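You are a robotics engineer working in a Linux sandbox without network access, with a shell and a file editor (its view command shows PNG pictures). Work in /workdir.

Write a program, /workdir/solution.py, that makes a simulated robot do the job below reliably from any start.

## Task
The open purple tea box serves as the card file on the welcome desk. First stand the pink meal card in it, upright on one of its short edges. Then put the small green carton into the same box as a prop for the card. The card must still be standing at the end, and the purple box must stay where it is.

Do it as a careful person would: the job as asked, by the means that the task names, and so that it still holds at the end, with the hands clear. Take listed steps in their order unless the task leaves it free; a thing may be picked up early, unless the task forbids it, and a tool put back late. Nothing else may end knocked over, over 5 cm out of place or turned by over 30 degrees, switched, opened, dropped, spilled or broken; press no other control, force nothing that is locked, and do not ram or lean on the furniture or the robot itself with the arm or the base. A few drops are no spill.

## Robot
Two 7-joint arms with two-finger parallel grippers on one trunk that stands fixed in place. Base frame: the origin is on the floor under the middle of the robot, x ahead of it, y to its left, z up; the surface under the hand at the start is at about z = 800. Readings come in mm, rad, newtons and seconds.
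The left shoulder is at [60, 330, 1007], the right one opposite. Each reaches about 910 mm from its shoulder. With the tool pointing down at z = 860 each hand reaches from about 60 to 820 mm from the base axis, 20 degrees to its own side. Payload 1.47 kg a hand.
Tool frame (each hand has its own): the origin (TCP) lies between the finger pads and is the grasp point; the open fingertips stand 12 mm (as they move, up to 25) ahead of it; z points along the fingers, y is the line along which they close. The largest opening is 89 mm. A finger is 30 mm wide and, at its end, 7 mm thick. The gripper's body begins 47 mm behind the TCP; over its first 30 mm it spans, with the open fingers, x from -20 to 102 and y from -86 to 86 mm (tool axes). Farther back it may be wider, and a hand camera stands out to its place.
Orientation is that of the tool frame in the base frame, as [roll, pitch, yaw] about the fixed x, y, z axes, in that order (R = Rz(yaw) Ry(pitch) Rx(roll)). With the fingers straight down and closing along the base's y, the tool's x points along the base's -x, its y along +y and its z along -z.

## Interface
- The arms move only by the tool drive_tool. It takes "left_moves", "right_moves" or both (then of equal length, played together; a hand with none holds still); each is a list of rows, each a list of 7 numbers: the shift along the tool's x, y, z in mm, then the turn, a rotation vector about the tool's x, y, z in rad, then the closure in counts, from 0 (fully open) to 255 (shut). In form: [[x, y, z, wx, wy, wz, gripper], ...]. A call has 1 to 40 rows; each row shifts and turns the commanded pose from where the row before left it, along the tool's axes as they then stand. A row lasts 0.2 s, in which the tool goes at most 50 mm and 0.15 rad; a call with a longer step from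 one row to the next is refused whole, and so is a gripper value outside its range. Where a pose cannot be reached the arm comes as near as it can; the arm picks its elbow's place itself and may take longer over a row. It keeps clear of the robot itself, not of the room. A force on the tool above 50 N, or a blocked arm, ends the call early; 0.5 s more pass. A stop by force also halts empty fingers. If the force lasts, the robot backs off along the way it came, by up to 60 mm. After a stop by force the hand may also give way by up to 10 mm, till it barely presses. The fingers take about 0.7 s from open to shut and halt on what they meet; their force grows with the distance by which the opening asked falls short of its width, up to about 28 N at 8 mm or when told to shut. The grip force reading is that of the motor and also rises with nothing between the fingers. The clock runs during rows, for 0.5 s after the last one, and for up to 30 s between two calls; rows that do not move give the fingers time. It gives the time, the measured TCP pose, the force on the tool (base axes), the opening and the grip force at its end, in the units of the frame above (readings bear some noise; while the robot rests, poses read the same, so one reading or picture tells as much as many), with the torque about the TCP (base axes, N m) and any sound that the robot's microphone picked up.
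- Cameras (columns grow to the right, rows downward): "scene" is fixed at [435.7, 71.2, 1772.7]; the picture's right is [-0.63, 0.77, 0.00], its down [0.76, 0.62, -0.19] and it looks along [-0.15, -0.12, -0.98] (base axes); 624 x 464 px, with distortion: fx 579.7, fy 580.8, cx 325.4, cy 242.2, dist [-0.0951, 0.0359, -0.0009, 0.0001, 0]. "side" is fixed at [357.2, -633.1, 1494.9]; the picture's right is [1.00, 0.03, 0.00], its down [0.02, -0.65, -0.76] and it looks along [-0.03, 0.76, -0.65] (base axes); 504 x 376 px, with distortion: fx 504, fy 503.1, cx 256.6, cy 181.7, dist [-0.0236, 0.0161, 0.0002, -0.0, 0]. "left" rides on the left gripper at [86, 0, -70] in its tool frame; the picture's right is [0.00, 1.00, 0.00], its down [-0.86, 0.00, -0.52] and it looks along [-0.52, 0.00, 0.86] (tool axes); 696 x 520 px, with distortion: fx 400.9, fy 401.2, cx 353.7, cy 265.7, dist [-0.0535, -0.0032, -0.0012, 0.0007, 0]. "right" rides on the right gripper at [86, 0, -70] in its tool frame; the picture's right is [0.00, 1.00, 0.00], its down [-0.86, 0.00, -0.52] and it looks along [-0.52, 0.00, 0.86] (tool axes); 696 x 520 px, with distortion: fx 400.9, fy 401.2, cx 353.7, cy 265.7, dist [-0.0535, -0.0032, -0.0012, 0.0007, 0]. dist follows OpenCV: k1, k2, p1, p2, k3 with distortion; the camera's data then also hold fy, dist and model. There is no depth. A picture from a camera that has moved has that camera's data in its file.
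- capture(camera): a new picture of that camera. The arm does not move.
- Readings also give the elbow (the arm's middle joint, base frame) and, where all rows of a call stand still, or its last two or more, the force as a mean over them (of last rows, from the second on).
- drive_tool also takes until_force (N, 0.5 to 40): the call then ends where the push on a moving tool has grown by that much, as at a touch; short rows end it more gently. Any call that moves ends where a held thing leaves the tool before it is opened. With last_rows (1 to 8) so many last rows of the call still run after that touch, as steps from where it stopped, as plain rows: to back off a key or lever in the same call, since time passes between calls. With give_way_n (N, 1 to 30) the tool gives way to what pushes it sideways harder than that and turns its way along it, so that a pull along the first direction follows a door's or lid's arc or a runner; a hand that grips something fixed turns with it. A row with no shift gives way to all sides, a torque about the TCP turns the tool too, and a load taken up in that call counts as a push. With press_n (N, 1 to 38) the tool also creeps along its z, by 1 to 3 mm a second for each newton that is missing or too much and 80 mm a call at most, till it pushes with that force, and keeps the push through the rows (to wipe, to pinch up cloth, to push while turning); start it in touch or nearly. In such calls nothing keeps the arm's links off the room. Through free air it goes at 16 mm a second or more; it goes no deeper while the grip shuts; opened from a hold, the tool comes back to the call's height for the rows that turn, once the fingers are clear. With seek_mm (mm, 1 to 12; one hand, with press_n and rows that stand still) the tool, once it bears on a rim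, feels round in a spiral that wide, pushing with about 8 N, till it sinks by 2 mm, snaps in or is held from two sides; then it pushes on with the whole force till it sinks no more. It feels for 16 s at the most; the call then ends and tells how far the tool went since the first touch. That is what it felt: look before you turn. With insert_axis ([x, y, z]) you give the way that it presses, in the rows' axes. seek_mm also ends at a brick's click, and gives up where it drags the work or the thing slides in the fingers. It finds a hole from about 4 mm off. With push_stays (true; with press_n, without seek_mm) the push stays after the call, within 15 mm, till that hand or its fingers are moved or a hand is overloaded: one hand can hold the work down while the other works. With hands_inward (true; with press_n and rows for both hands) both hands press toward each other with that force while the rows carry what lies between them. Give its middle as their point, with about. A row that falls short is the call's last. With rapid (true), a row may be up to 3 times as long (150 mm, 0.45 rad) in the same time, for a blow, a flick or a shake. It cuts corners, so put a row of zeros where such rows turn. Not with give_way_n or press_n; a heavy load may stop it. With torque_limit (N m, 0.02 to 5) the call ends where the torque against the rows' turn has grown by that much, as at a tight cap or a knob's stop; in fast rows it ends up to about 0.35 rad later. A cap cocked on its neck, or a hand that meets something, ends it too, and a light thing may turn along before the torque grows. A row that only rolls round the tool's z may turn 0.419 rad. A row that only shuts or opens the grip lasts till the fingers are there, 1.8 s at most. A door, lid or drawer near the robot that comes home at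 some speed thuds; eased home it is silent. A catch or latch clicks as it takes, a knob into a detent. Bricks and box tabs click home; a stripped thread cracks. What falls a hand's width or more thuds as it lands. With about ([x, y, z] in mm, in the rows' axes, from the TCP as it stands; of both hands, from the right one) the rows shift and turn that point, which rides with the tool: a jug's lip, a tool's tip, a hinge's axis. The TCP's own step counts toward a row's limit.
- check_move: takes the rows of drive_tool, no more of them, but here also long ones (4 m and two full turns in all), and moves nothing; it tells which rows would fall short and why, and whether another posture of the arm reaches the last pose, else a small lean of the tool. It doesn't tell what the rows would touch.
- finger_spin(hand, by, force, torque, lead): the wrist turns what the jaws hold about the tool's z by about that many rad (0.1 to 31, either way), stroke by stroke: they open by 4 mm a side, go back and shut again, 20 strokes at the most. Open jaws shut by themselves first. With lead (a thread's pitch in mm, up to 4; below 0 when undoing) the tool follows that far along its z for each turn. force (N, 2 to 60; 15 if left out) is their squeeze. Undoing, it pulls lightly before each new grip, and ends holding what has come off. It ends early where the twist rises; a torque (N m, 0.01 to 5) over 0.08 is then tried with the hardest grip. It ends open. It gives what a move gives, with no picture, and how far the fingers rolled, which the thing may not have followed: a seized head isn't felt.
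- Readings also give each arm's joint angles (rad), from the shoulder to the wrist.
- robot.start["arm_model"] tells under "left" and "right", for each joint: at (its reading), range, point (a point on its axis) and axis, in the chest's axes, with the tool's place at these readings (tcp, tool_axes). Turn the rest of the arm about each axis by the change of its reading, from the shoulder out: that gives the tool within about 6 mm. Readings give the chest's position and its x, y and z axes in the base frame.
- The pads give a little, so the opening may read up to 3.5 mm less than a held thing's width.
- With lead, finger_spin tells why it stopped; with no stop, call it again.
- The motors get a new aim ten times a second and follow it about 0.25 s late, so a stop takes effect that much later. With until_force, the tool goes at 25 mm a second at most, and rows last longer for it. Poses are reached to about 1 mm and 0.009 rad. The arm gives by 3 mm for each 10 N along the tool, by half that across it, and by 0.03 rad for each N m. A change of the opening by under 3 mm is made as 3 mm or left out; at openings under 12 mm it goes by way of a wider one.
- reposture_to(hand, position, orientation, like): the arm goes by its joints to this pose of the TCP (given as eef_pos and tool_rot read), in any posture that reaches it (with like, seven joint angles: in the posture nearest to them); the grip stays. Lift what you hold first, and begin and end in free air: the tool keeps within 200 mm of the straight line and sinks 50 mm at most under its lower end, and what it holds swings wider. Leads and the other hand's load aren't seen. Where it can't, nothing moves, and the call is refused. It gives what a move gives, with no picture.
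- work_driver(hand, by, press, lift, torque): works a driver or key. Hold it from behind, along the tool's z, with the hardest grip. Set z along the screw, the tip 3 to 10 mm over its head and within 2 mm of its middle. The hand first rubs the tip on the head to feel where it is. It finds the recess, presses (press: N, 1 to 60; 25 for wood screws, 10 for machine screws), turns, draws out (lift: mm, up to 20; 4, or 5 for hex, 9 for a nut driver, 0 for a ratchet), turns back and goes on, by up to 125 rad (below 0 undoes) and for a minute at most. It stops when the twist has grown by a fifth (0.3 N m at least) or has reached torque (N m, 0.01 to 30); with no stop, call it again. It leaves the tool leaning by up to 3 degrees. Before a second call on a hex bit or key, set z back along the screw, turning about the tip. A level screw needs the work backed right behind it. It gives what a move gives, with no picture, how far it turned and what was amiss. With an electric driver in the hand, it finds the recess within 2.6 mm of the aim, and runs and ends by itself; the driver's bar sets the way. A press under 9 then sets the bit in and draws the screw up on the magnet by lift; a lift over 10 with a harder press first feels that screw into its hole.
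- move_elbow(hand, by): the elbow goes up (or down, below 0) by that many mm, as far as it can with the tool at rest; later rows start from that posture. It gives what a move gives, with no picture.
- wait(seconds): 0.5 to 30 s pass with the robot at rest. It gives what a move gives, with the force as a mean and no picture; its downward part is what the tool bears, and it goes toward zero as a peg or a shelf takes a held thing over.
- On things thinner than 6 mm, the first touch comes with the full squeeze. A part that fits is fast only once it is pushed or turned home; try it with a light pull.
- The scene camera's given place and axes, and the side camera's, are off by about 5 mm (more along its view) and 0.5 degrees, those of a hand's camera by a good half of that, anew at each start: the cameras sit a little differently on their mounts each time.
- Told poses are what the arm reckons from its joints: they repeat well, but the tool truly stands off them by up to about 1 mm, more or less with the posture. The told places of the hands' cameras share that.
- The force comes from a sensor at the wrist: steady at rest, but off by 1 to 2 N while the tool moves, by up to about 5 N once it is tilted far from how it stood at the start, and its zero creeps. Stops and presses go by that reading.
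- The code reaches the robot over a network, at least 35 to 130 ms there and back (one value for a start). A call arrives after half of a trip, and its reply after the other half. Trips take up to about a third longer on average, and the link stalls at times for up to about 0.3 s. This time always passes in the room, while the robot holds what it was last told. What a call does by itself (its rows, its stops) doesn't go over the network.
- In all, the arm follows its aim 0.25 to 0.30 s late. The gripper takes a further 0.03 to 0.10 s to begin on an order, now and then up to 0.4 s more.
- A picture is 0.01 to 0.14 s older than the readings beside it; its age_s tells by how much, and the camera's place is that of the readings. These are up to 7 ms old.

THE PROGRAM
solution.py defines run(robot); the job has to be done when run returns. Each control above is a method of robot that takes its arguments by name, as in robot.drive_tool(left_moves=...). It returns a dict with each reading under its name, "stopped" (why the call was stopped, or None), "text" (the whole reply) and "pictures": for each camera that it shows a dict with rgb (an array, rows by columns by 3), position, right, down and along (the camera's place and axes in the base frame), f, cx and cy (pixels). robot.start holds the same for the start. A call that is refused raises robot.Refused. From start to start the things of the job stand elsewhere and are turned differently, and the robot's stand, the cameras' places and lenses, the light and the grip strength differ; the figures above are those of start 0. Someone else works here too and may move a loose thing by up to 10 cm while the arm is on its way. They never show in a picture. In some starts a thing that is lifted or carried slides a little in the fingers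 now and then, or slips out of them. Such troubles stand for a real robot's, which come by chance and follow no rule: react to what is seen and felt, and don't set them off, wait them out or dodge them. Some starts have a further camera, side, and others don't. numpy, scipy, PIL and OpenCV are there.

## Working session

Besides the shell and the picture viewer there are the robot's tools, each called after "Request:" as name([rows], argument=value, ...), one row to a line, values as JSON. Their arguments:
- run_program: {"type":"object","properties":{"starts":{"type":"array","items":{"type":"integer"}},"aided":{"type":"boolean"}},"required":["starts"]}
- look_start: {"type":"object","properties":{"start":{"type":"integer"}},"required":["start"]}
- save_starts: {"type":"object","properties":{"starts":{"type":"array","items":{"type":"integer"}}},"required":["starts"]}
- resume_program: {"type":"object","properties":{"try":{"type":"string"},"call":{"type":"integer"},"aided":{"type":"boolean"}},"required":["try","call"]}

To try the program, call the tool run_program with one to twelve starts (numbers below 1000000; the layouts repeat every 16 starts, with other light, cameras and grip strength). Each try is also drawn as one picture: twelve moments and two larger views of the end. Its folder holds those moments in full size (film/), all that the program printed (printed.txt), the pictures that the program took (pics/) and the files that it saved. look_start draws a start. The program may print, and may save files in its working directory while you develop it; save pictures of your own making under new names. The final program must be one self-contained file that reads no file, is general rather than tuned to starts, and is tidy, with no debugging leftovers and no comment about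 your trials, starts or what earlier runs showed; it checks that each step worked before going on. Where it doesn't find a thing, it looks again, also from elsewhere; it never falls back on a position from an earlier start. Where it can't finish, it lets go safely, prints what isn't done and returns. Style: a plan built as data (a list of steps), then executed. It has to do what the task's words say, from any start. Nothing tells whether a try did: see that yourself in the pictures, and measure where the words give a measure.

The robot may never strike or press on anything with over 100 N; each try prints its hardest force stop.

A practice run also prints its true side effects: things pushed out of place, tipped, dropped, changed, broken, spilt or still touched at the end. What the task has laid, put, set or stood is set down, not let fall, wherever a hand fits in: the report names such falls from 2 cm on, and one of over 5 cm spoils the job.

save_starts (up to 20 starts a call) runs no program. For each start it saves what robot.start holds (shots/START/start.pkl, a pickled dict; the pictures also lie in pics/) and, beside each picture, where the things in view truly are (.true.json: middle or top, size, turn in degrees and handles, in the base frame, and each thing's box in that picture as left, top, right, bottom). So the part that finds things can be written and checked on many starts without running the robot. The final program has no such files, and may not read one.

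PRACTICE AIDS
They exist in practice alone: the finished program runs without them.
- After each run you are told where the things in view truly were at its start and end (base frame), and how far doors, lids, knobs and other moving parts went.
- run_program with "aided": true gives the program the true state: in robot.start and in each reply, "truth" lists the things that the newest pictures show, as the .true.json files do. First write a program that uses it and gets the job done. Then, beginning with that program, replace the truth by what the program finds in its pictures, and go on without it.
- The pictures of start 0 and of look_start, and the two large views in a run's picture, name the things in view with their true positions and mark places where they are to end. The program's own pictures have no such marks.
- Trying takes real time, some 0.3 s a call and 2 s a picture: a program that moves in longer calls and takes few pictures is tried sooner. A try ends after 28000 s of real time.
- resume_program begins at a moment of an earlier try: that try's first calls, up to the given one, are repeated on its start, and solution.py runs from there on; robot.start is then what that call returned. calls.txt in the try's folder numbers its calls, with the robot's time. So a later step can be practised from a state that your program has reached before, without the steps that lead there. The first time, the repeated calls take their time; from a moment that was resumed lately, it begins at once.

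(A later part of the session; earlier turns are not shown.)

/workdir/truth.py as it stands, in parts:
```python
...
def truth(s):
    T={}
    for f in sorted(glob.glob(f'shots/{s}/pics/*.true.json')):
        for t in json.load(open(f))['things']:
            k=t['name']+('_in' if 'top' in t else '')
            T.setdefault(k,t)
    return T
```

View /tmp/m_side.png

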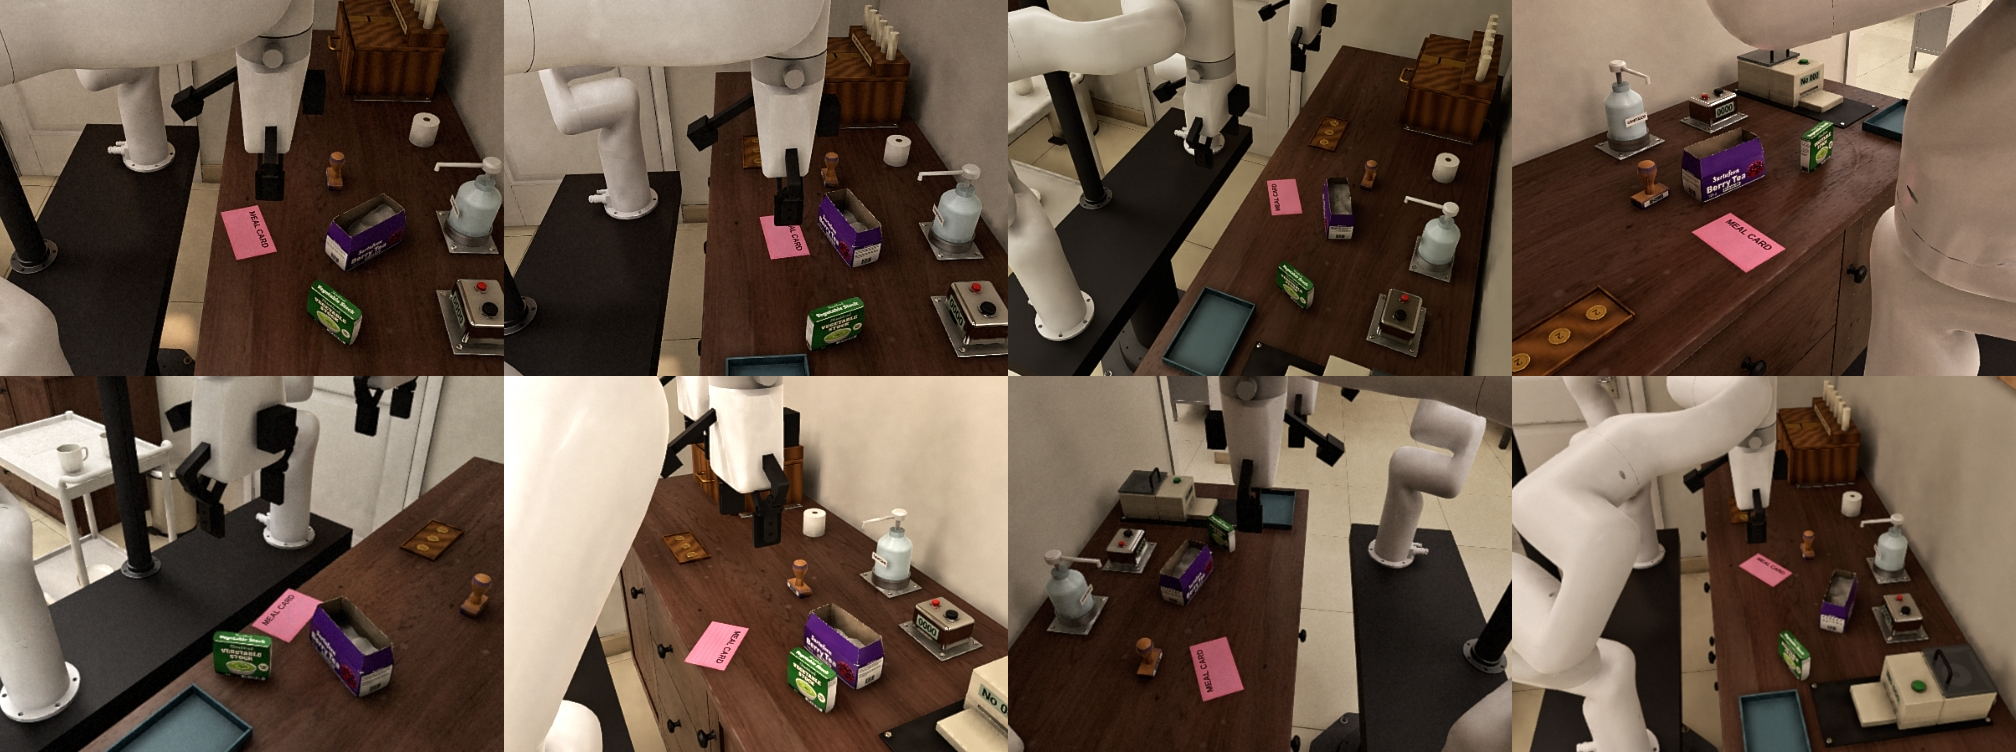

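View /tmp/z.png

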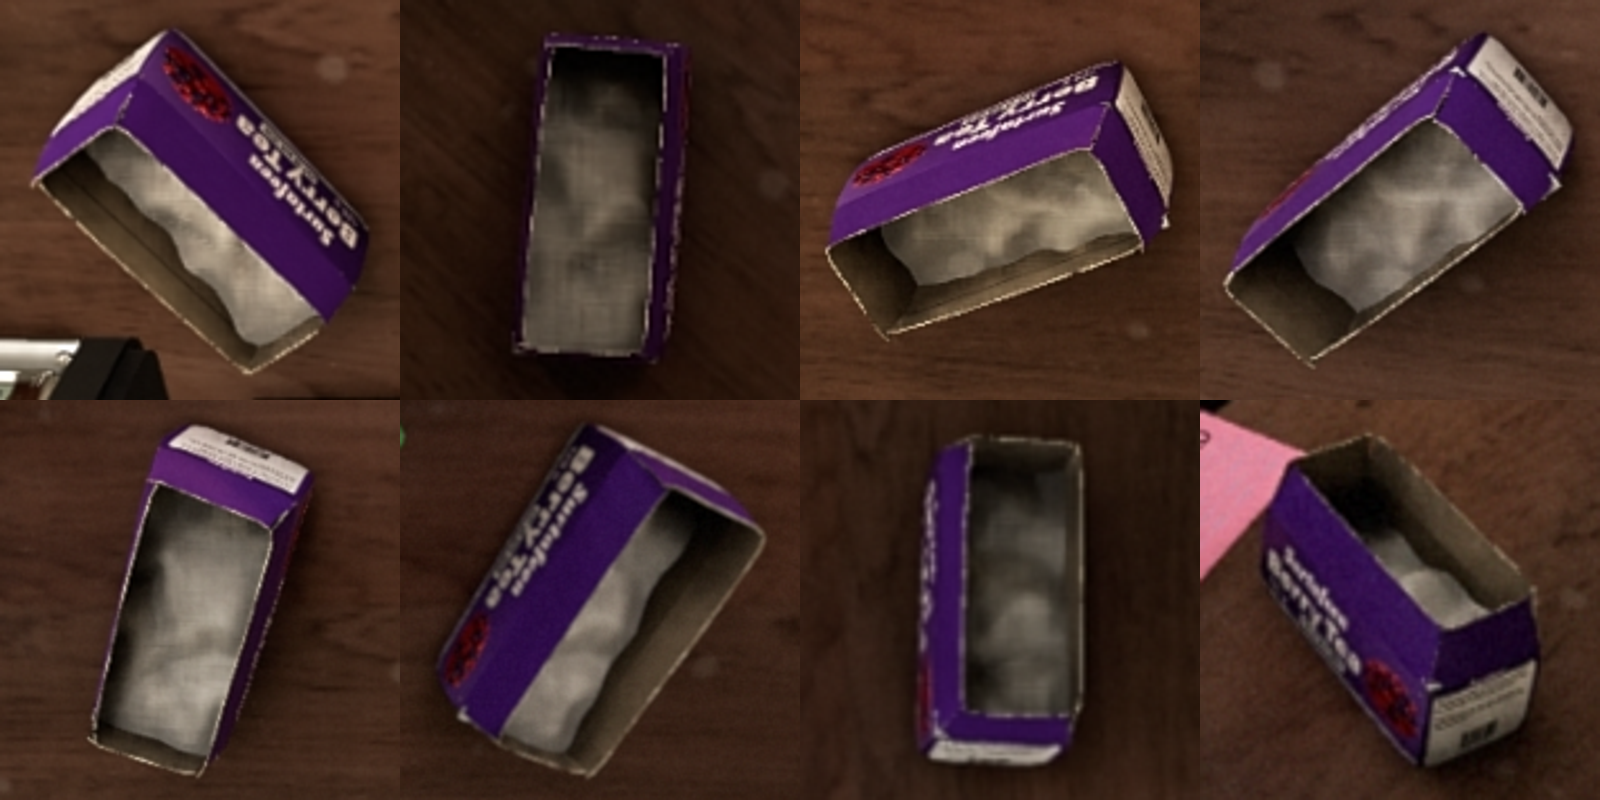

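```bash
cd /workdir; cat > geo.py <<'E'
import numpy as np, cv2, pickle, json
def load(s): return pickle.load(open(f'shots/{s}/start.pkl','rb'))
def loadpic(path):
    p=json.load(open(path+'.json')); p={k:(np.array(v,float) if isinstance(v,list) else v) for k,v in p.items()}
    p['rgb']=cv2.imread(path+'.png')[...,::-1].copy(); return p
def proj(p,P):
    P=np.asarray(P,float); d=P-p['position']
    z=d@p['along']; x=d@p['right']/z; y=d@p['down']/z
    k1,k2,p1,p2,k3=p.get('dist',[0]*5); r=x*x+y*y
    g=1+k1*r+k2*r*r+k3*r**3
    xd=x*g+2*p1*x*y+p2*(r+2*x*x); yd=y*g+p1*(r+2*y*y)+2*p2*x*y
    u=p['f']*xd+p['cx']; v=p.get('fy',p['f'])*yd+p['cy']
    bad=(z<1)|(r>2.0)
    return np.stack([np.where(bad,-1e4,u),np.where(bad,-1e4,v)],-1)
def ray(p,uv):
    K=np.array([[p['f'],0,p['cx']],[0,p['fy'],p['cy']],[0,0,1.]])
    n=cv2.undistortPoints(np.asarray(uv,float).reshape(-1,1,2),K,np.array(p['dist'],float)).reshape(-1,2)
    return n[:,:1]*p['right']+n[:,1:]*p['down']+p['along']
def onz(p,uv,z):
    r=ray(p,uv); return p['position']+r*((z-p['position'][2])/r[:,2:])
def ortho(p,z,x0,x1,y0,y1,s=1.0,grid=50):
    xs=np.arange(x1,x0,-s); ys=np.arange(y1,y0,-s)
    X,Y=np.meshgrid(xs,ys,indexing='ij')
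    uv=proj(p,np.stack([X,Y,np.full_like(X,z)],-1)).astype(np.float32)
    im=cv2.remap(p['rgb'],uv[...,0],uv[...,1],cv2.INTER_LINEAR)
    if grid:
        for x in np.arange(np.ceil(x0/grid)*grid,x1,grid):
            r=int((x1-x)/s); im[min(r,len(xs)-1),::4]=(0,255,255); cv2.putText(im,str(int(x)),(0,r),0,.35,(255,255,0))
        for y in np.arange(np.ceil(y0/grid)*grid,y1,grid):
            c=int((y1-y)/s); im[::4,min(c,len(ys)-1)]=(0,255,255); cv2.putText(im,str(int(y)),(c,10),0,.35,(255,255,0))
    return im
def save(path,im): cv2.imwrite(path,np.ascontiguousarray(im[...,::-1]))
def gam(im,g=0.6): return (255*(im/255.)**g).astype(np.uint8)
E
python3 -c "
from geo import *
rows=[]
for s in [0,4]:
    d=load(s)
    rows.append(np.hstack([gam(ortho(d['pictures']['scene'],z,-200,500,-500,500,1.25)) for z in (800,740)]))
save('/tmp/o.png',np.vstack(rows))
"
```

```text
(no output)
```

View /tmp/o.png

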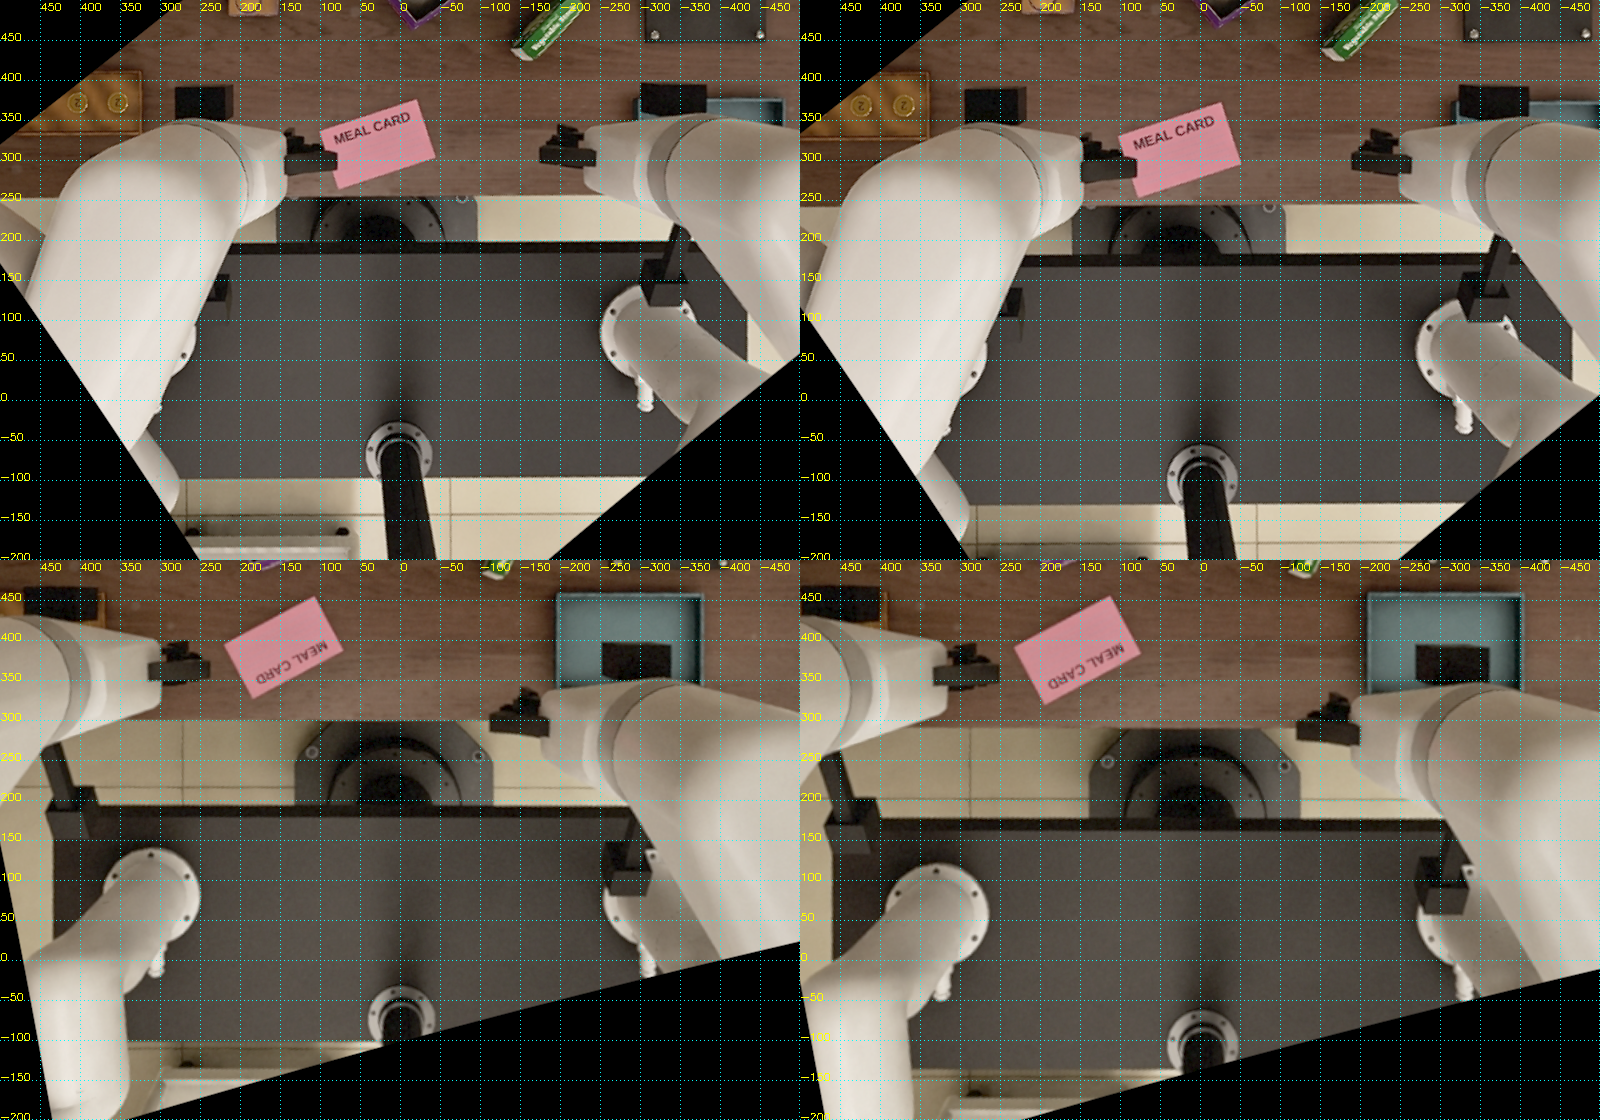

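```bash
cd /workdir; cat > kin.py <<'E'
import numpy as np
from scipy.spatial.transform import Rotation as Rot
from scipy.optimize import least_squares
class Arm:
    def __init__(s,start,hand):
        m=start['arm_model'][hand]; s.at=np.array(m['at']); s.ax=np.array(m['axis']); s.ax/=np.linalg.norm(s.ax,axis=1)[:,None]
        s.pt=np.array(m['point'])+start['chest position']; s.rng=np.array(m['range']); s.tcp=np.array(m['tcp'])+start['chest position']; s.R0=np.array(m['tool_axes']).T
    def fk(s,q):
        R=np.eye(3); t=np.zeros(3); P=[]; A=[]
        Rs=Rot.from_rotvec(s.ax*(q-s.at)[:,None]).as_matrix()
        for i in range(7):
            P.append(R@s.pt[i]+t); A.append(R@s.ax[i])
            t=t+R@(s.pt[i]-Rs[i]@s.pt[i]); R=R@Rs[i]
        return R@s.tcp+t,R@s.R0,np.array(P),np.array(A)
    def ik(s,p,R,q,n=60):
        q=np.array(q,float)
        for _ in range(n):
            pp,RR,P,A=s.fk(q)
            e=np.r_[(p-pp)/300,Rot.from_matrix(R@RR.T).as_rotvec()]
            if np.linalg.norm(e)<1e-4: return q,True
            J=np.vstack([np.cross(A,pp-P).T/300,A.T])
            d=J.T@np.linalg.solve(J@J.T+1e-3*np.eye(6),e); d*=min(1,.4/np.abs(d).max())
            q=np.clip(q+d,s.rng[:,0]+.03,s.rng[:,1]-.03)
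        return q,False
def pickR(psi,alpha,camleft):
    z=np.array([np.cos(psi)*np.cos(alpha),np.sin(psi)*np.cos(alpha),-np.sin(alpha)])
    x=np.array([-np.sin(psi),np.cos(psi),0])*(1 if camleft else -1)
    return np.c_[x,np.cross(z,x),z]
def downR(yaw):
    x=-np.array([np.cos(yaw),np.sin(yaw),0]); z=np.array([0,0,-1.])
    return np.c_[x,np.cross(z,x),z]
E
cat > t1.py <<'E'
from kin import *; from geo import load
np.set_printoptions(precision=2,suppress=True,linewidth=200)
d=load(0)
for hand in ['left','right']:
  a=Arm(d,hand)
  for y in [60]:
   for psi in [-30,0,30]:
    for cl in [True,False]:
      p0,R0,_,_=a.fk(a.at); p1=np.array([235,y,840.]); R1=pickR(np.radians(psi),np.radians(20),cl)
      q=a.at.copy(); rv=Rot.from_matrix(R1@R0.T).as_rotvec(); ok=True
      for t in np.linspace(0,1,30):
          q,o=a.ik(p0+(p1-p0)*t,Rot.from_rotvec(rv*t).as_matrix()@R0,q); ok&=o
      _,_,P,_=a.fk(q)
      print(hand,y,psi,cl,ok,q,'elbow',P[3].round(),'wrist',P[5].round())
E
python3 t1.py
```

```text
left 60 -30 True True [ 0.96 -0.26  0.61  3.09 -2.    0.97 -1.76] elbow [  16.  340. 1301.] wrist [ 63. 176. 995.]
left 60 -30 False False [ 1.43 -0.22  0.11  3.1  -2.02  1.07  1.33] elbow [  52.  342. 1304.] wrist [ 65. 179. 994.]
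left 60 0 True True [ 1.18  0.08  0.52  2.77 -1.36  1.31 -1.88] elbow [  62.  257. 1296.] wrist [ 28.  83. 992.]
left 60 0 False False [ 0.22 -1.15  1.83  2.89 -0.01  0.46  0.36] elbow [-218.  340. 1114.] wrist [ 12. 131. 949.]
left 60 30 True True [ 1.28  0.33  0.35  2.4  -0.97  1.55 -1.88] elbow [  83.  190. 1269.] wrist [ 44. -24. 992.]
left 60 30 False True [-0.16 -1.1   1.87  2.49  0.01  1.    0.43] elbow [-197.  237. 1126.] wrist [  9.   9. 954.]
right 60 -30 True True [-0.64 -0.92  2.14  2.02 -0.33  1.21  0.65] elbow [-115. -145. 1162.] wrist [ 17. 116. 967.]
right 60 -30 False True [ 1.51  0.58  0.13  1.95 -0.95  1.63 -2.04] elbow [  65. -125. 1223.] wrist [ 37. 134. 988.]
right 60 0 True True [-0.16 -1.16  1.85  2.49 -0.19  0.53  0.38] elbow [-203. -237. 1110.] wrist [ 13. -11. 951.]
right 60 0 False True [ 1.44  0.34  0.23  2.38 -1.38  1.36 -2.01] elbow [  67. -184. 1266.] wrist [ 27.  28. 989.]
right 60 30 True True [-0.13 -1.27  2.05  2.83  0.54 -0.33 -0.31] elbow [-219. -247. 1070.] wrist [  63. -123.  903.]
right 60 30 False True [ 1.26  0.11  0.29  2.71 -2.    1.1  -1.9 ] elbow [  72. -247. 1293.] wrist [ 68. -65. 992.]
```

```bash
cd /workdir; cat > xlib.py <<'E'
import numpy as np, cv2, pickle
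from scipy.spatial.transform import Rotation as Rot
np.set_printoptions(precision=2,suppress=True,linewidth=200)
def pickR(psi,alpha,camleft):
    z=np.array([np.cos(psi)*np.cos(alpha),np.sin(psi)*np.cos(alpha),-np.sin(alpha)])
    x=np.array([-np.sin(psi),np.cos(psi),0])*(1 if camleft else -1)
    return np.c_[x,np.cross(z,x),z]
def downR(yaw):
    x=-np.array([np.cos(yaw),np.sin(yaw),0]); z=np.array([0,0,-1.])
    return np.c_[x,np.cross(z,x),z]
def lookR(z,xhint):
    z=np.array(z,float); z/=np.linalg.norm(z); x=np.array(xhint,float); x-=z*(x@z); x/=np.linalg.norm(x); return np.c_[x,np.cross(z,x),z]
rad=np.radians
class B:
    def __init__(s,robot):
        s.r=robot; s.last=robot.start; s.g={h:float(np.clip((88.8-s.last[h+'_width'])/88.8*255,0,255)) for h in('left','right')}; s.truth={}; s.upd(robot.start)
    def upd(s,r):
        if 'left_eef_pos' in r: s.last=r
        for t in r.get('truth',[]) or []:
            s.truth[t['name']+('_in' if 'top' in t else '')]=t
        return r
    def pose(s,h): return np.array(s.last[h+'_eef_pos'],float),Rot.from_euler('xyz',s.last[h+'_tool_rot']).as_matrix()
    def rows(s,h,way,step=40,turn=.12,g=None):
        p,R=s.pose(h); out=[]
        if g is not None: s.g[h]=g
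        for p1,R1 in way:
            p1=np.array(p1,float); R1=R if R1 is None else R1
            rv=Rot.from_matrix(R.T@R1).as_rotvec()
            n=max(1,int(np.ceil(max(np.linalg.norm(p1-p)/step,np.linalg.norm(rv)/turn))))
            d=(p1-p)/n; dR=Rot.from_rotvec(rv/n).as_matrix()
            for i in range(n):
                out.append([*map(float,R.T@d),*map(float,rv/n),s.g[h]]); R=R@dR
            p=p1
        return out
    def go(s,h,p,R=None,step=40,turn=.12,g=None,tag='',**k):
        rows=s.rows(h,[(p,R)],step,turn,g)
        for i in range(0,len(rows),40):
            r=s.upd(s.r.drive_tool(**{h+'_moves':rows[i:i+40]},**k))
            if r['stopped']: break
        s.say(h,tag,p); return r
    def say(s,h,tag,p=None):
        r=s.last
        print(tag,h,'t',r['clock'],'pos',r[h+'_eef_pos'],'' if p is None else 'err %s'%(np.array(r[h+'_eef_pos'])-p),'F',r[h+'_ft_force'],'w',r[h+'_width'],'gf',r[h+'_grasp_force'],'q',np.array(r[h+'_joint angles']),'STOP '+str(r['stopped']) if r['stopped'] else '')
    def grip(s,h,g,n=1,tag='grip'):
        s.g[h]=g; r=s.upd(s.r.drive_tool(**{h+'_moves':[[0,0,0,0,0,0,g]]*n})); s.say(h,tag); return r
    def cap(s,c):
        r=s.upd(s.r.capture(camera=c)); return r['pictures'][c]
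    def tr(s,*names):
        for n in names:
            t=s.truth.get(n); print('   truth',n,t and {k:t[k] for k in t if k not in('name','box')})
def cnt(w): return float(np.clip((88.8-w)/88.8*255,0,255))
E
cat > e1.py <<'E'
def run(robot):
    b=B(robot); h='left'
    c=b.truth['meal card']; C=np.array(c['centre']); yaw=rad(c['yaw'])
    psi=rad(10); edge=250
    d=(psi-yaw+np.pi/2)%np.pi-np.pi/2
    for g in (60,120,160,200,230,255,150):
        r=b.grip(h,g)
    print(r['text'], r.keys())
    b.go('right',[330,-230,900],lookR([0,.8,-.6],[-1,0,0]),tag='watch')
    b.go(h,[C[0],C[1],860],downR(psi-d),tag='above')
    b.cap('right')
    r=b.go(h,[C[0],C[1],810],step=3,until_force=3,tag='touch'); print(r['text'])
    b.cap('right'); b.tr('meal card')
    p,R=b.pose(h)
    r=b.go(h,[edge+25,60,p[2]],downR(psi),step=6,turn=.06,press_n=5,tag='slide'); print(r['text'])
    b.cap('right'); b.cap('scene'); b.tr('meal card')
    p,R=b.pose(h)
    b.go(h,p+[0,0,120],tag='up')
    b.cap('left');b.tr('meal card')
    for w in (30,60):
      for ps in (-15,0,15,30):
        for al in (0,8,16,25):
            rows=b.rows(h,[([200,60,900],pickR(rad(ps),rad(al),True)),([edge-30,60,801+105*np.sin(rad(al))],None)],step=200,turn=.5,g=cnt(w))
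            print(w,ps,al,robot.check_move(left_moves=rows)['text'][:300])
E
cat xlib.py e1.py > solution.py
```

```text
(no output)
```

Request:
run_program(starts=[0], aided=true)

```text
start 0: the program ran to its end; ended at 28 s after 49 calls; force stops 0; side effects: none; picture: runs/002_start0/film.png
truly, at the start (base frame, mm): meal card middle [316.0, 28.0, 801.0], turned -72.0 degrees; tea box top [531.0, 0.0, 803.0], turned 35.0 degrees; stock cube box middle [459.0, -173.0, 836.0], turned -44.0 degrees; tea box middle [531.0, 0.0, 839.0], turned 35.0 degrees; rubber stamp middle [492.0, 180.0, 839.0], turned -90.0 degrees; ticket tray middle [312.0, -380.0, 810.0], turned -90.0 degrees; coin middle [370.0, 350.0, 805.0], turned 90.0 degrees; guest counter count button middle [690.0, -178.0, 863.0], slid to -0.0 (shut 0.0, open 4.0); guest counter reset button middle [690.0, -136.0, 863.0], slid to -0.0 (shut 0.0, open 4.0); sanitiser pump middle [714.0, 40.0, 964.0], slid to -0.0 (shut 0.0, open 13.0); coin middle [370.0, 400.0, 805.0], turned 90.0 degrees; coin dish middle [370.0, 400.0, 804.0], turned -90.0 degrees; meal ticket printer print button middle [628.0, -405.0, 888.0], slid to -0.0 (shut 0.0, open 4.0)
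truly, at the end (base frame, mm): meal card middle [293.0, 46.0, 801.0], turned -51.0 degrees; tea box top [531.0, 0.0, 803.0], turned 35.0 degrees; stock cube box middle [459.0, -173.0, 836.0], turned -44.0 degrees; tea box middle [531.0, 0.0, 839.0], turned 35.0 degrees; ticket tray middle [312.0, -380.0, 810.0], turned -90.0 degrees; rubber stamp middle [492.0, 180.0, 839.0], turned -90.0 degrees; coin middle [370.0, 350.0, 805.0], turned 90.0 degrees; meal ticket printer print button middle [628.0, -405.0, 888.0], slid to -0.0 (shut 0.0, open 4.0); guest counter count button middle [690.0, -178.0, 863.0], slid to -0.0 (shut 0.0, open 4.0); guest counter reset button middle [690.0, -136.0, 863.0], slid to -0.0 (shut 0.0, open 4.0); coin middle [370.0, 400.0, 805.0], turned 90.0 degrees; coin dish middle [370.0, 400.0, 804.0], turned -90.0 degrees; top welcome desk drawer middle [462.0, 200.0, 625.0], slid to 0.0 (shut 0.0, open 468.0); meal ticket printer lid middle [716.0, -380.0, 892.0], turned to -0.0 degrees (shut 0.0, open 100.0); coin middle [370.0, 450.0, 805.0], turned 90.0 degrees; sanitiser pump middle [714.0, 40.0, 964.0], slid to -0.0 (shut 0.0, open 13.0)
truly, parts that move: guest counter count button slides from 0 (shut) to 4 (open) mm: -0 at the start, -0 to -0 on the way, -0 at the end; guest counter reset button slides from 0 (shut) to 4 (open) mm: -0 at the start, -0 to -0 on the way, -0 at the end; sanitiser pump slides from 0 (shut) to 13 (open) mm: -0 at the start, -0 to -0 on the way, -0 at the end; meal ticket printer print button slides from 0 (shut) to 4 (open) mm: -0 at the start, -0 to -0 on the way, -0 at the end; meal ticket printer lid turns from 0 (shut) to 100 (open) degrees: -0 at the start, -0 to -0 on the way, -0 at the end; top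 welcome desk drawer slides from 0 (shut) to 468 (open) mm: 0 at the start, 0 to 0 on the way, 0 at the end
43.9] err [-1.3  1.5 -2.7] F [-0.3, 0.5, 0.1] w 36.6 gf 0.0 q [ 1.89 -0.65 -0.87  2.48 -0.53  1.17 -1.62] 
   truth meal card {'centre': [293.0, 46.0, 801.0], 'size': [127.0, 76.0, 2.0], 'yaw': -51.0, 'tilt': 0, 'foot_top_z': [800.0, 802.0]}
30 -15 0 left hand would fall short: row 6 (row 6: the arm would meet the robot's body; short by 6.0 mm and 0.0 rad; no clear posture reaches the last pose from here; it does with the tool turned by [0.07, 0.244, 0.0] rad about the base axes)
30 -15 8 every row is in reach
30 -15 16 every row is in reach
30 -15 25 every row is in reach
30 0 0 left hand would fall short: row 6 (row 6: the arm would meet the robot's body; short by 6.0 mm and 0.0 rad; no clear posture reaches the last pose from here; it does with the tool turned by [0.0, 0.262, 0.0] rad about the base axes)
30 0 8 every row is in reach
30 0 16 every row is in reach
30 0 25 every row is in reach
30 15 0 left hand would fall short: row 5, 6 (row 5: the arm would meet the robot's body; short by 4.0 mm and 0.105 rad; no clear posture reaches the last pose from here; it does with the tool turned by [-0.07, 0.244, 0.0] rad about the base axes)
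30 15 8 every row is in reach
30 15 16 every row is in reach
30 15 25 every row is in reach
30 30 0 every row is in reach
30 30 8 every row is in reach
30 30 16 every row is in reach
30 30 25 every row is in reach
60 -15 0 left hand would fall short: row 6 (row 6: the arm would meet the robot's body; short by 6.0 mm and 0.0 rad; no clear posture reaches the last pose from here; it does with the tool turned by [0.07, 0.244, 0.0] rad about the base axes)
60 -15 8 every row is in reach
60 -15 16 every row is in reach
60 -15 25 every row is in reach
60 0 0 left hand would fall short: row 6 (row 6: the arm would meet the robot's body; short by 6.0 mm and 0.0 rad; no clear posture reaches the last pose from here; it does with the tool turned by [0.0, 0.262, 0.0] rad about the base axes)
60 0 8 every row is in reach
60 0 16 every row is in reach
60 0 25 every row is in reach
60 15 0 left hand would fall short: row 5, 6 (row 5: the arm would meet the robot's body; short by 4.0 mm and 0.105 rad; no clear posture reaches the last pose from here; it does with the tool turned by [-0.07, 0.244, 0.0] rad about the base axes)
60 15 8 every row is in reach
60 15 16 every row is in reach
60 15 25 every row is in reach
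60 30 0 every row is in reach
60 30 8 every row is in reach
60 30 16 every row is in reach
60 30 25 every row is in reach
```

```bash
cd /workdir/runs/002_start0; ls . pics film; head -90 printed.txt | grep -v -E "^(right_|chest|left_joint|left_elbow)" | cut -c1-330
```

```text
.:
calls.txt
film
film.png
pics
printed.txt
solution.py

film:
00_0s.png
01_6s.png
02_6s.png
03_13s.png
04_13s.png
05_22s.png
06_22s.png
07_23s.png
08_23s.png
09_28s.png
10_28s.png
11_28s.png

pics:
000_left.json
000_left.png
000_right.json
000_right.png
000_scene.json
000_scene.png
000_side.json
000_side.png
012_right.json
012_right.png
014_right.json
014_right.png
017_right.json
017_right.png
018_scene.json
018_scene.png
020_left.json
020_left.png
grip left t 1.3 pos [358.1, 159.4, 1160.9]  F [0.0, 0.1, -0.1] w 68.1 gf 0.0 q [ 0.94 -0.43 -0.3   1.87 -0.12  1.68 -2.49] 
grip left t 2.4 pos [358.1, 159.4, 1160.9]  F [0.1, 0.1, -0.2] w 46.6 gf 0.1 q [ 0.94 -0.43 -0.3   1.87 -0.12  1.68 -2.49] 
grip left t 3.4 pos [358.1, 159.4, 1160.9]  F [0.1, 0.1, -0.2] w 32.9 gf 0.0 q [ 0.94 -0.43 -0.3   1.87 -0.12  1.68 -2.49] 
grip left t 4.5 pos [358.1, 159.4, 1160.9]  F [0.1, 0.1, 0.0] w 18.9 gf 0.0 q [ 0.94 -0.43 -0.3   1.87 -0.12  1.68 -2.49] 
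grip left t 5.6 pos [358.1, 159.4, 1160.9]  F [0.0, 0.0, 0.0] w 8.1 gf 0.1 q [ 0.94 -0.43 -0.3   1.87 -0.12  1.68 -2.49] 
grip left t 6.7 pos [358.1, 159.4, 1160.9]  F [0.0, 0.1, 0.0] w 0.0 gf 22.4 q [ 0.94 -0.43 -0.3   1.87 -0.12  1.68 -2.49] 
grip left t 8.0 pos [358.1, 159.4, 1160.9]  F [0.0, 0.1, -0.1] w 36.6 gf 0.0 q [ 0.94 -0.43 -0.3   1.87 -0.12  1.68 -2.49] 
clock: 8.0
left_eef_pos: [358.1, 159.4, 1160.9]
left_tool_rot: [-3.141, 0.0, -3.142]
left_ft_force: [0.0, 0.1, -0.1]
left_mean force: [-0.01, 0.06, 0.01]
left_wrist_torque: [-0.02, 0.0, 0.0]
left_width: 36.6
left_grasp_force: 0.0
left joints allow a turn about the tool's z of: [1.745, -6.283]
watch right t 10.3 pos [329.5, -230.1, 899.9] err [-0.5 -0.1 -0.1] F [0.8, -0.3, 0.2] w 88.8 gf 0.1 q [ 0.96 -1.26 -1.42  2.85 -0.4   0.89 -2.94] 
above left t 13.2 pos [315.4, 27.8, 859.3] err [-0.6 -0.2 -0.7] F [-0.2, 0.0, 0.8] w 36.6 gf 0.0 q [ 2.31 -0.48 -1.41  2.43 -0.62  0.9  -3.06] 
touch left t 16.7 pos [315.9, 27.5, 826.9] err [-0.1 -0.5 16.9] F [0.2, 0.6, 0.6] w 36.6 gf 0.1 q [ 2.46 -0.63 -1.57  2.44 -0.84  0.91 -2.91] STOP stopped in row 13 (left hand): the force on the tool changed by as much as was asked; the commanded pose now lies on the row's line, as far along as the tool got
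clock: 16.7
left_eef_pos: [315.9, 27.5, 826.9]
left_tool_rot: [-3.141, -0.002, 1.889]
left_ft_force: [0.2, 0.6, 0.6]
left_wrist_torque: [-0.08, 0.04, 0.01]
left_width: 36.6
left_grasp_force: 0.1
left joints allow a turn about the tool's z of: [0.349, -6.283]
stopped in row 13 (left hand): the force on the tool changed by as much as was asked; the commanded pose now lies on the row's line, as far along as the tool got
   truth meal card {'centre': [316.0, 28.0, 801.0], 'size': [127.0, 76.0, 2.0], 'yaw': -72.0, 'tilt': 0, 'foot_top_z': [800.0, 802.0]}
slide left t 22.3 pos [276.3, 59.6, 826.6] err [ 1.3 -0.4 -0.3] F [1.7, -0.5, 3.8] w 37.4 gf 0.2 q [ 2.04 -0.39 -1.19  2.65 -0.56  0.72 -1.65] 
clock: 22.3
left_eef_pos: [276.3, 59.6, 826.6]
left_tool_rot: [-3.138, 0.003, -2.967]
left_ft_force: [1.7, -0.5, 3.8]
left_wrist_torque: [0.04, 0.01, -0.03]
left_width: 37.4
left_grasp_force: 0.2
left joints allow a turn about the tool's z of: [1.745, -5.061]
   truth meal card {'centre': [293.0, 45.0, 801.0], 'size': [127.0, 76.0, 2.0], 'yaw': -51.0, 'tilt': 0, 'foot_top_z': [800.0, 802.0]}
up left t 23.8 pos [275.0, 61.1, 943.9] err [-1.3  1.5 -2.7] F [-0.3, 0.5, 0.1] w 36.6 gf 0.0 q [ 1.89 -0.65 -0.87  2.48 -0.53  1.17 -1.62] 
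   truth meal card {'centre': [293.0, 46.0, 801.0], 'size': [127.0, 76.0, 2.0], 'yaw': -51.0, 'tilt': 0, 'foot_top_z': [800.0, 802.0]}
30 -15 0 left hand would fall short: row 6 (row 6: the arm would meet the robot's body; short by 6.0 mm and 0.0 rad; no clear posture reaches the last pose from here; it does with the tool turned by [0.07, 0.244, 0.0] rad about the base axes)
30 -15 8 every row is in reach
30 -15 16 every row is in reach
30 -15 25 every row is in reach
30 0 0 left hand would fall short: row 6 (row 6: the arm would meet the robot's body; short by 6.0 mm and 0.0 rad; no clear posture reaches the last pose from here; it does with the tool turned by [0.0, 0.262, 0.0] rad about the base axes)
30 0 8 every row is in reach
30 0 16 every row is in reach
30 0 25 every row is in reach
30 15 0 left hand would fall short: row 5, 6 (row 5: the arm would meet the robot's body; short by 4.0 mm and 0.105 rad; no clear posture reaches the last pose from here; it does with the tool turned by [-0.07, 0.244, 0.0] rad about the base axes)
30 15 8 every row is in reach
30 15 16 every row is in reach
30 15 25 every row is in reach
```

View /workdir/runs/002_start0/film.png

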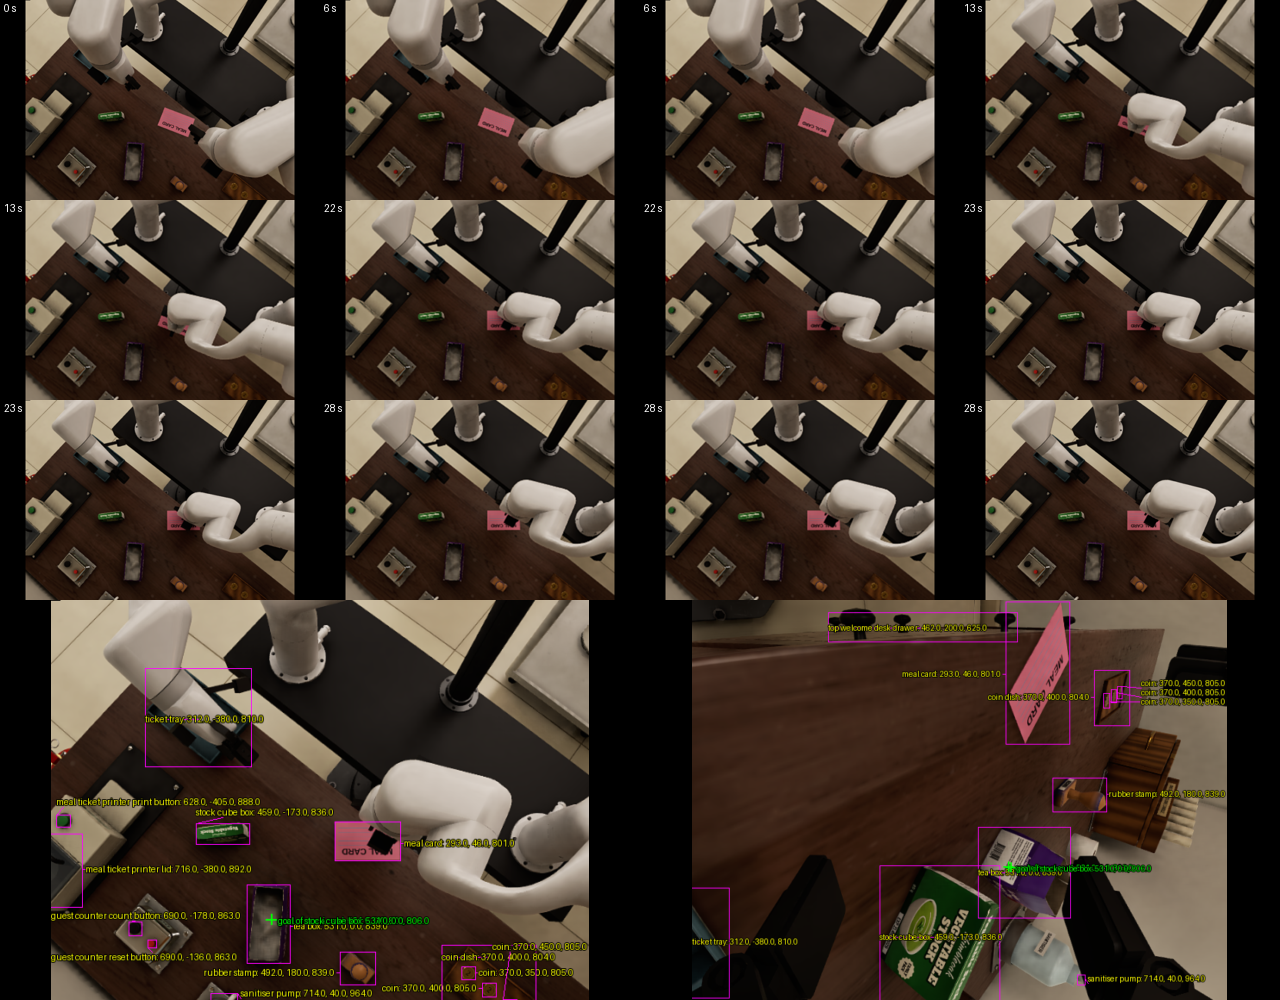

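```bash
cd /workdir; python3 -c "
from geo import *
a=[gam(loadpic('runs/002_start0/pics/'+n)['rgb']) for n in ['014_right','017_right']]
save('/tmp/o.png',np.hstack([np.rot90(x,1) for x in a]+[cv2.resize(gam(loadpic('runs/002_start0/pics/020_left')['rgb']),(696,696))]))
"; cat runs/002_start0/calls.txt | sed -n 10,22p | cut -c1-250
```

```text
10 13.4 s capture
11 16.7 s drive_tool
12 16.8 s capture
13 22.3 s drive_tool
14 22.4 s capture
15 22.6 s capture
16 23.8 s drive_tool
17 24.0 s capture
18 24.1 s check_move
19 24.2 s check_move
20 24.3 s check_move
21 24.5 s check_move
22 24.6 s check_move
```

View /tmp/o.png

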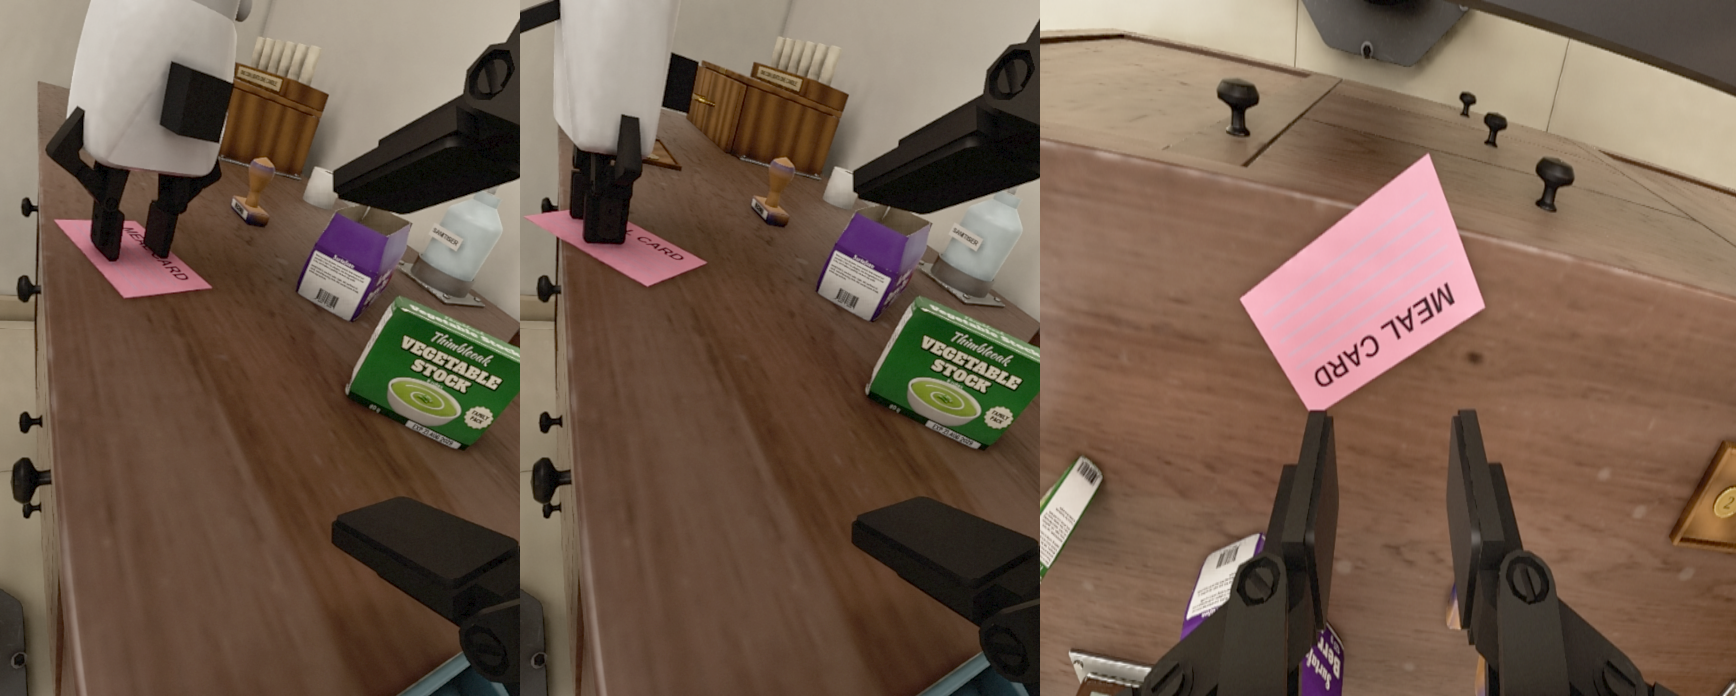

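```bash
cd /workdir; cat > e2.py <<'E'
def run(robot):
    b=B(robot); h='left'
    def card():
        b.cap('right'); t=b.truth['meal card']; return np.array([*t['centre'][:2],t['yaw']])
    c=card()
    def test(tag,d,turn,f,step,tn):
        nonlocal c
        p,R=b.pose(h)
        b.go(h,p+[*d,0],Rot.from_euler('z',rad(turn)).as_matrix()@R,step=step,turn=tn,press_n=f,tag='   ')
        n=card(); print(tag,d,turn,'f',f,'step',step,tn,'->',n-c); c=n
    for f in (3,6,10,16):
        b.upd(robot.drive_tool(left_moves=[[0,0,0,0,0,0,b.g[h]]]*4,press_n=f)); b.say(h,'   press')
        test('T',[30,0],0,f,5,.05)
        test('T',[0,30],0,f,5,.05)
        test('R',[0,0],40,f,5,.05)
        test('R',[0,0],-40,f,5,.05)
        test('T',[-30,-30],0,f,5,.05)
E
cat xlib.py e2.py > solution.py
```

```text
(no output)
```

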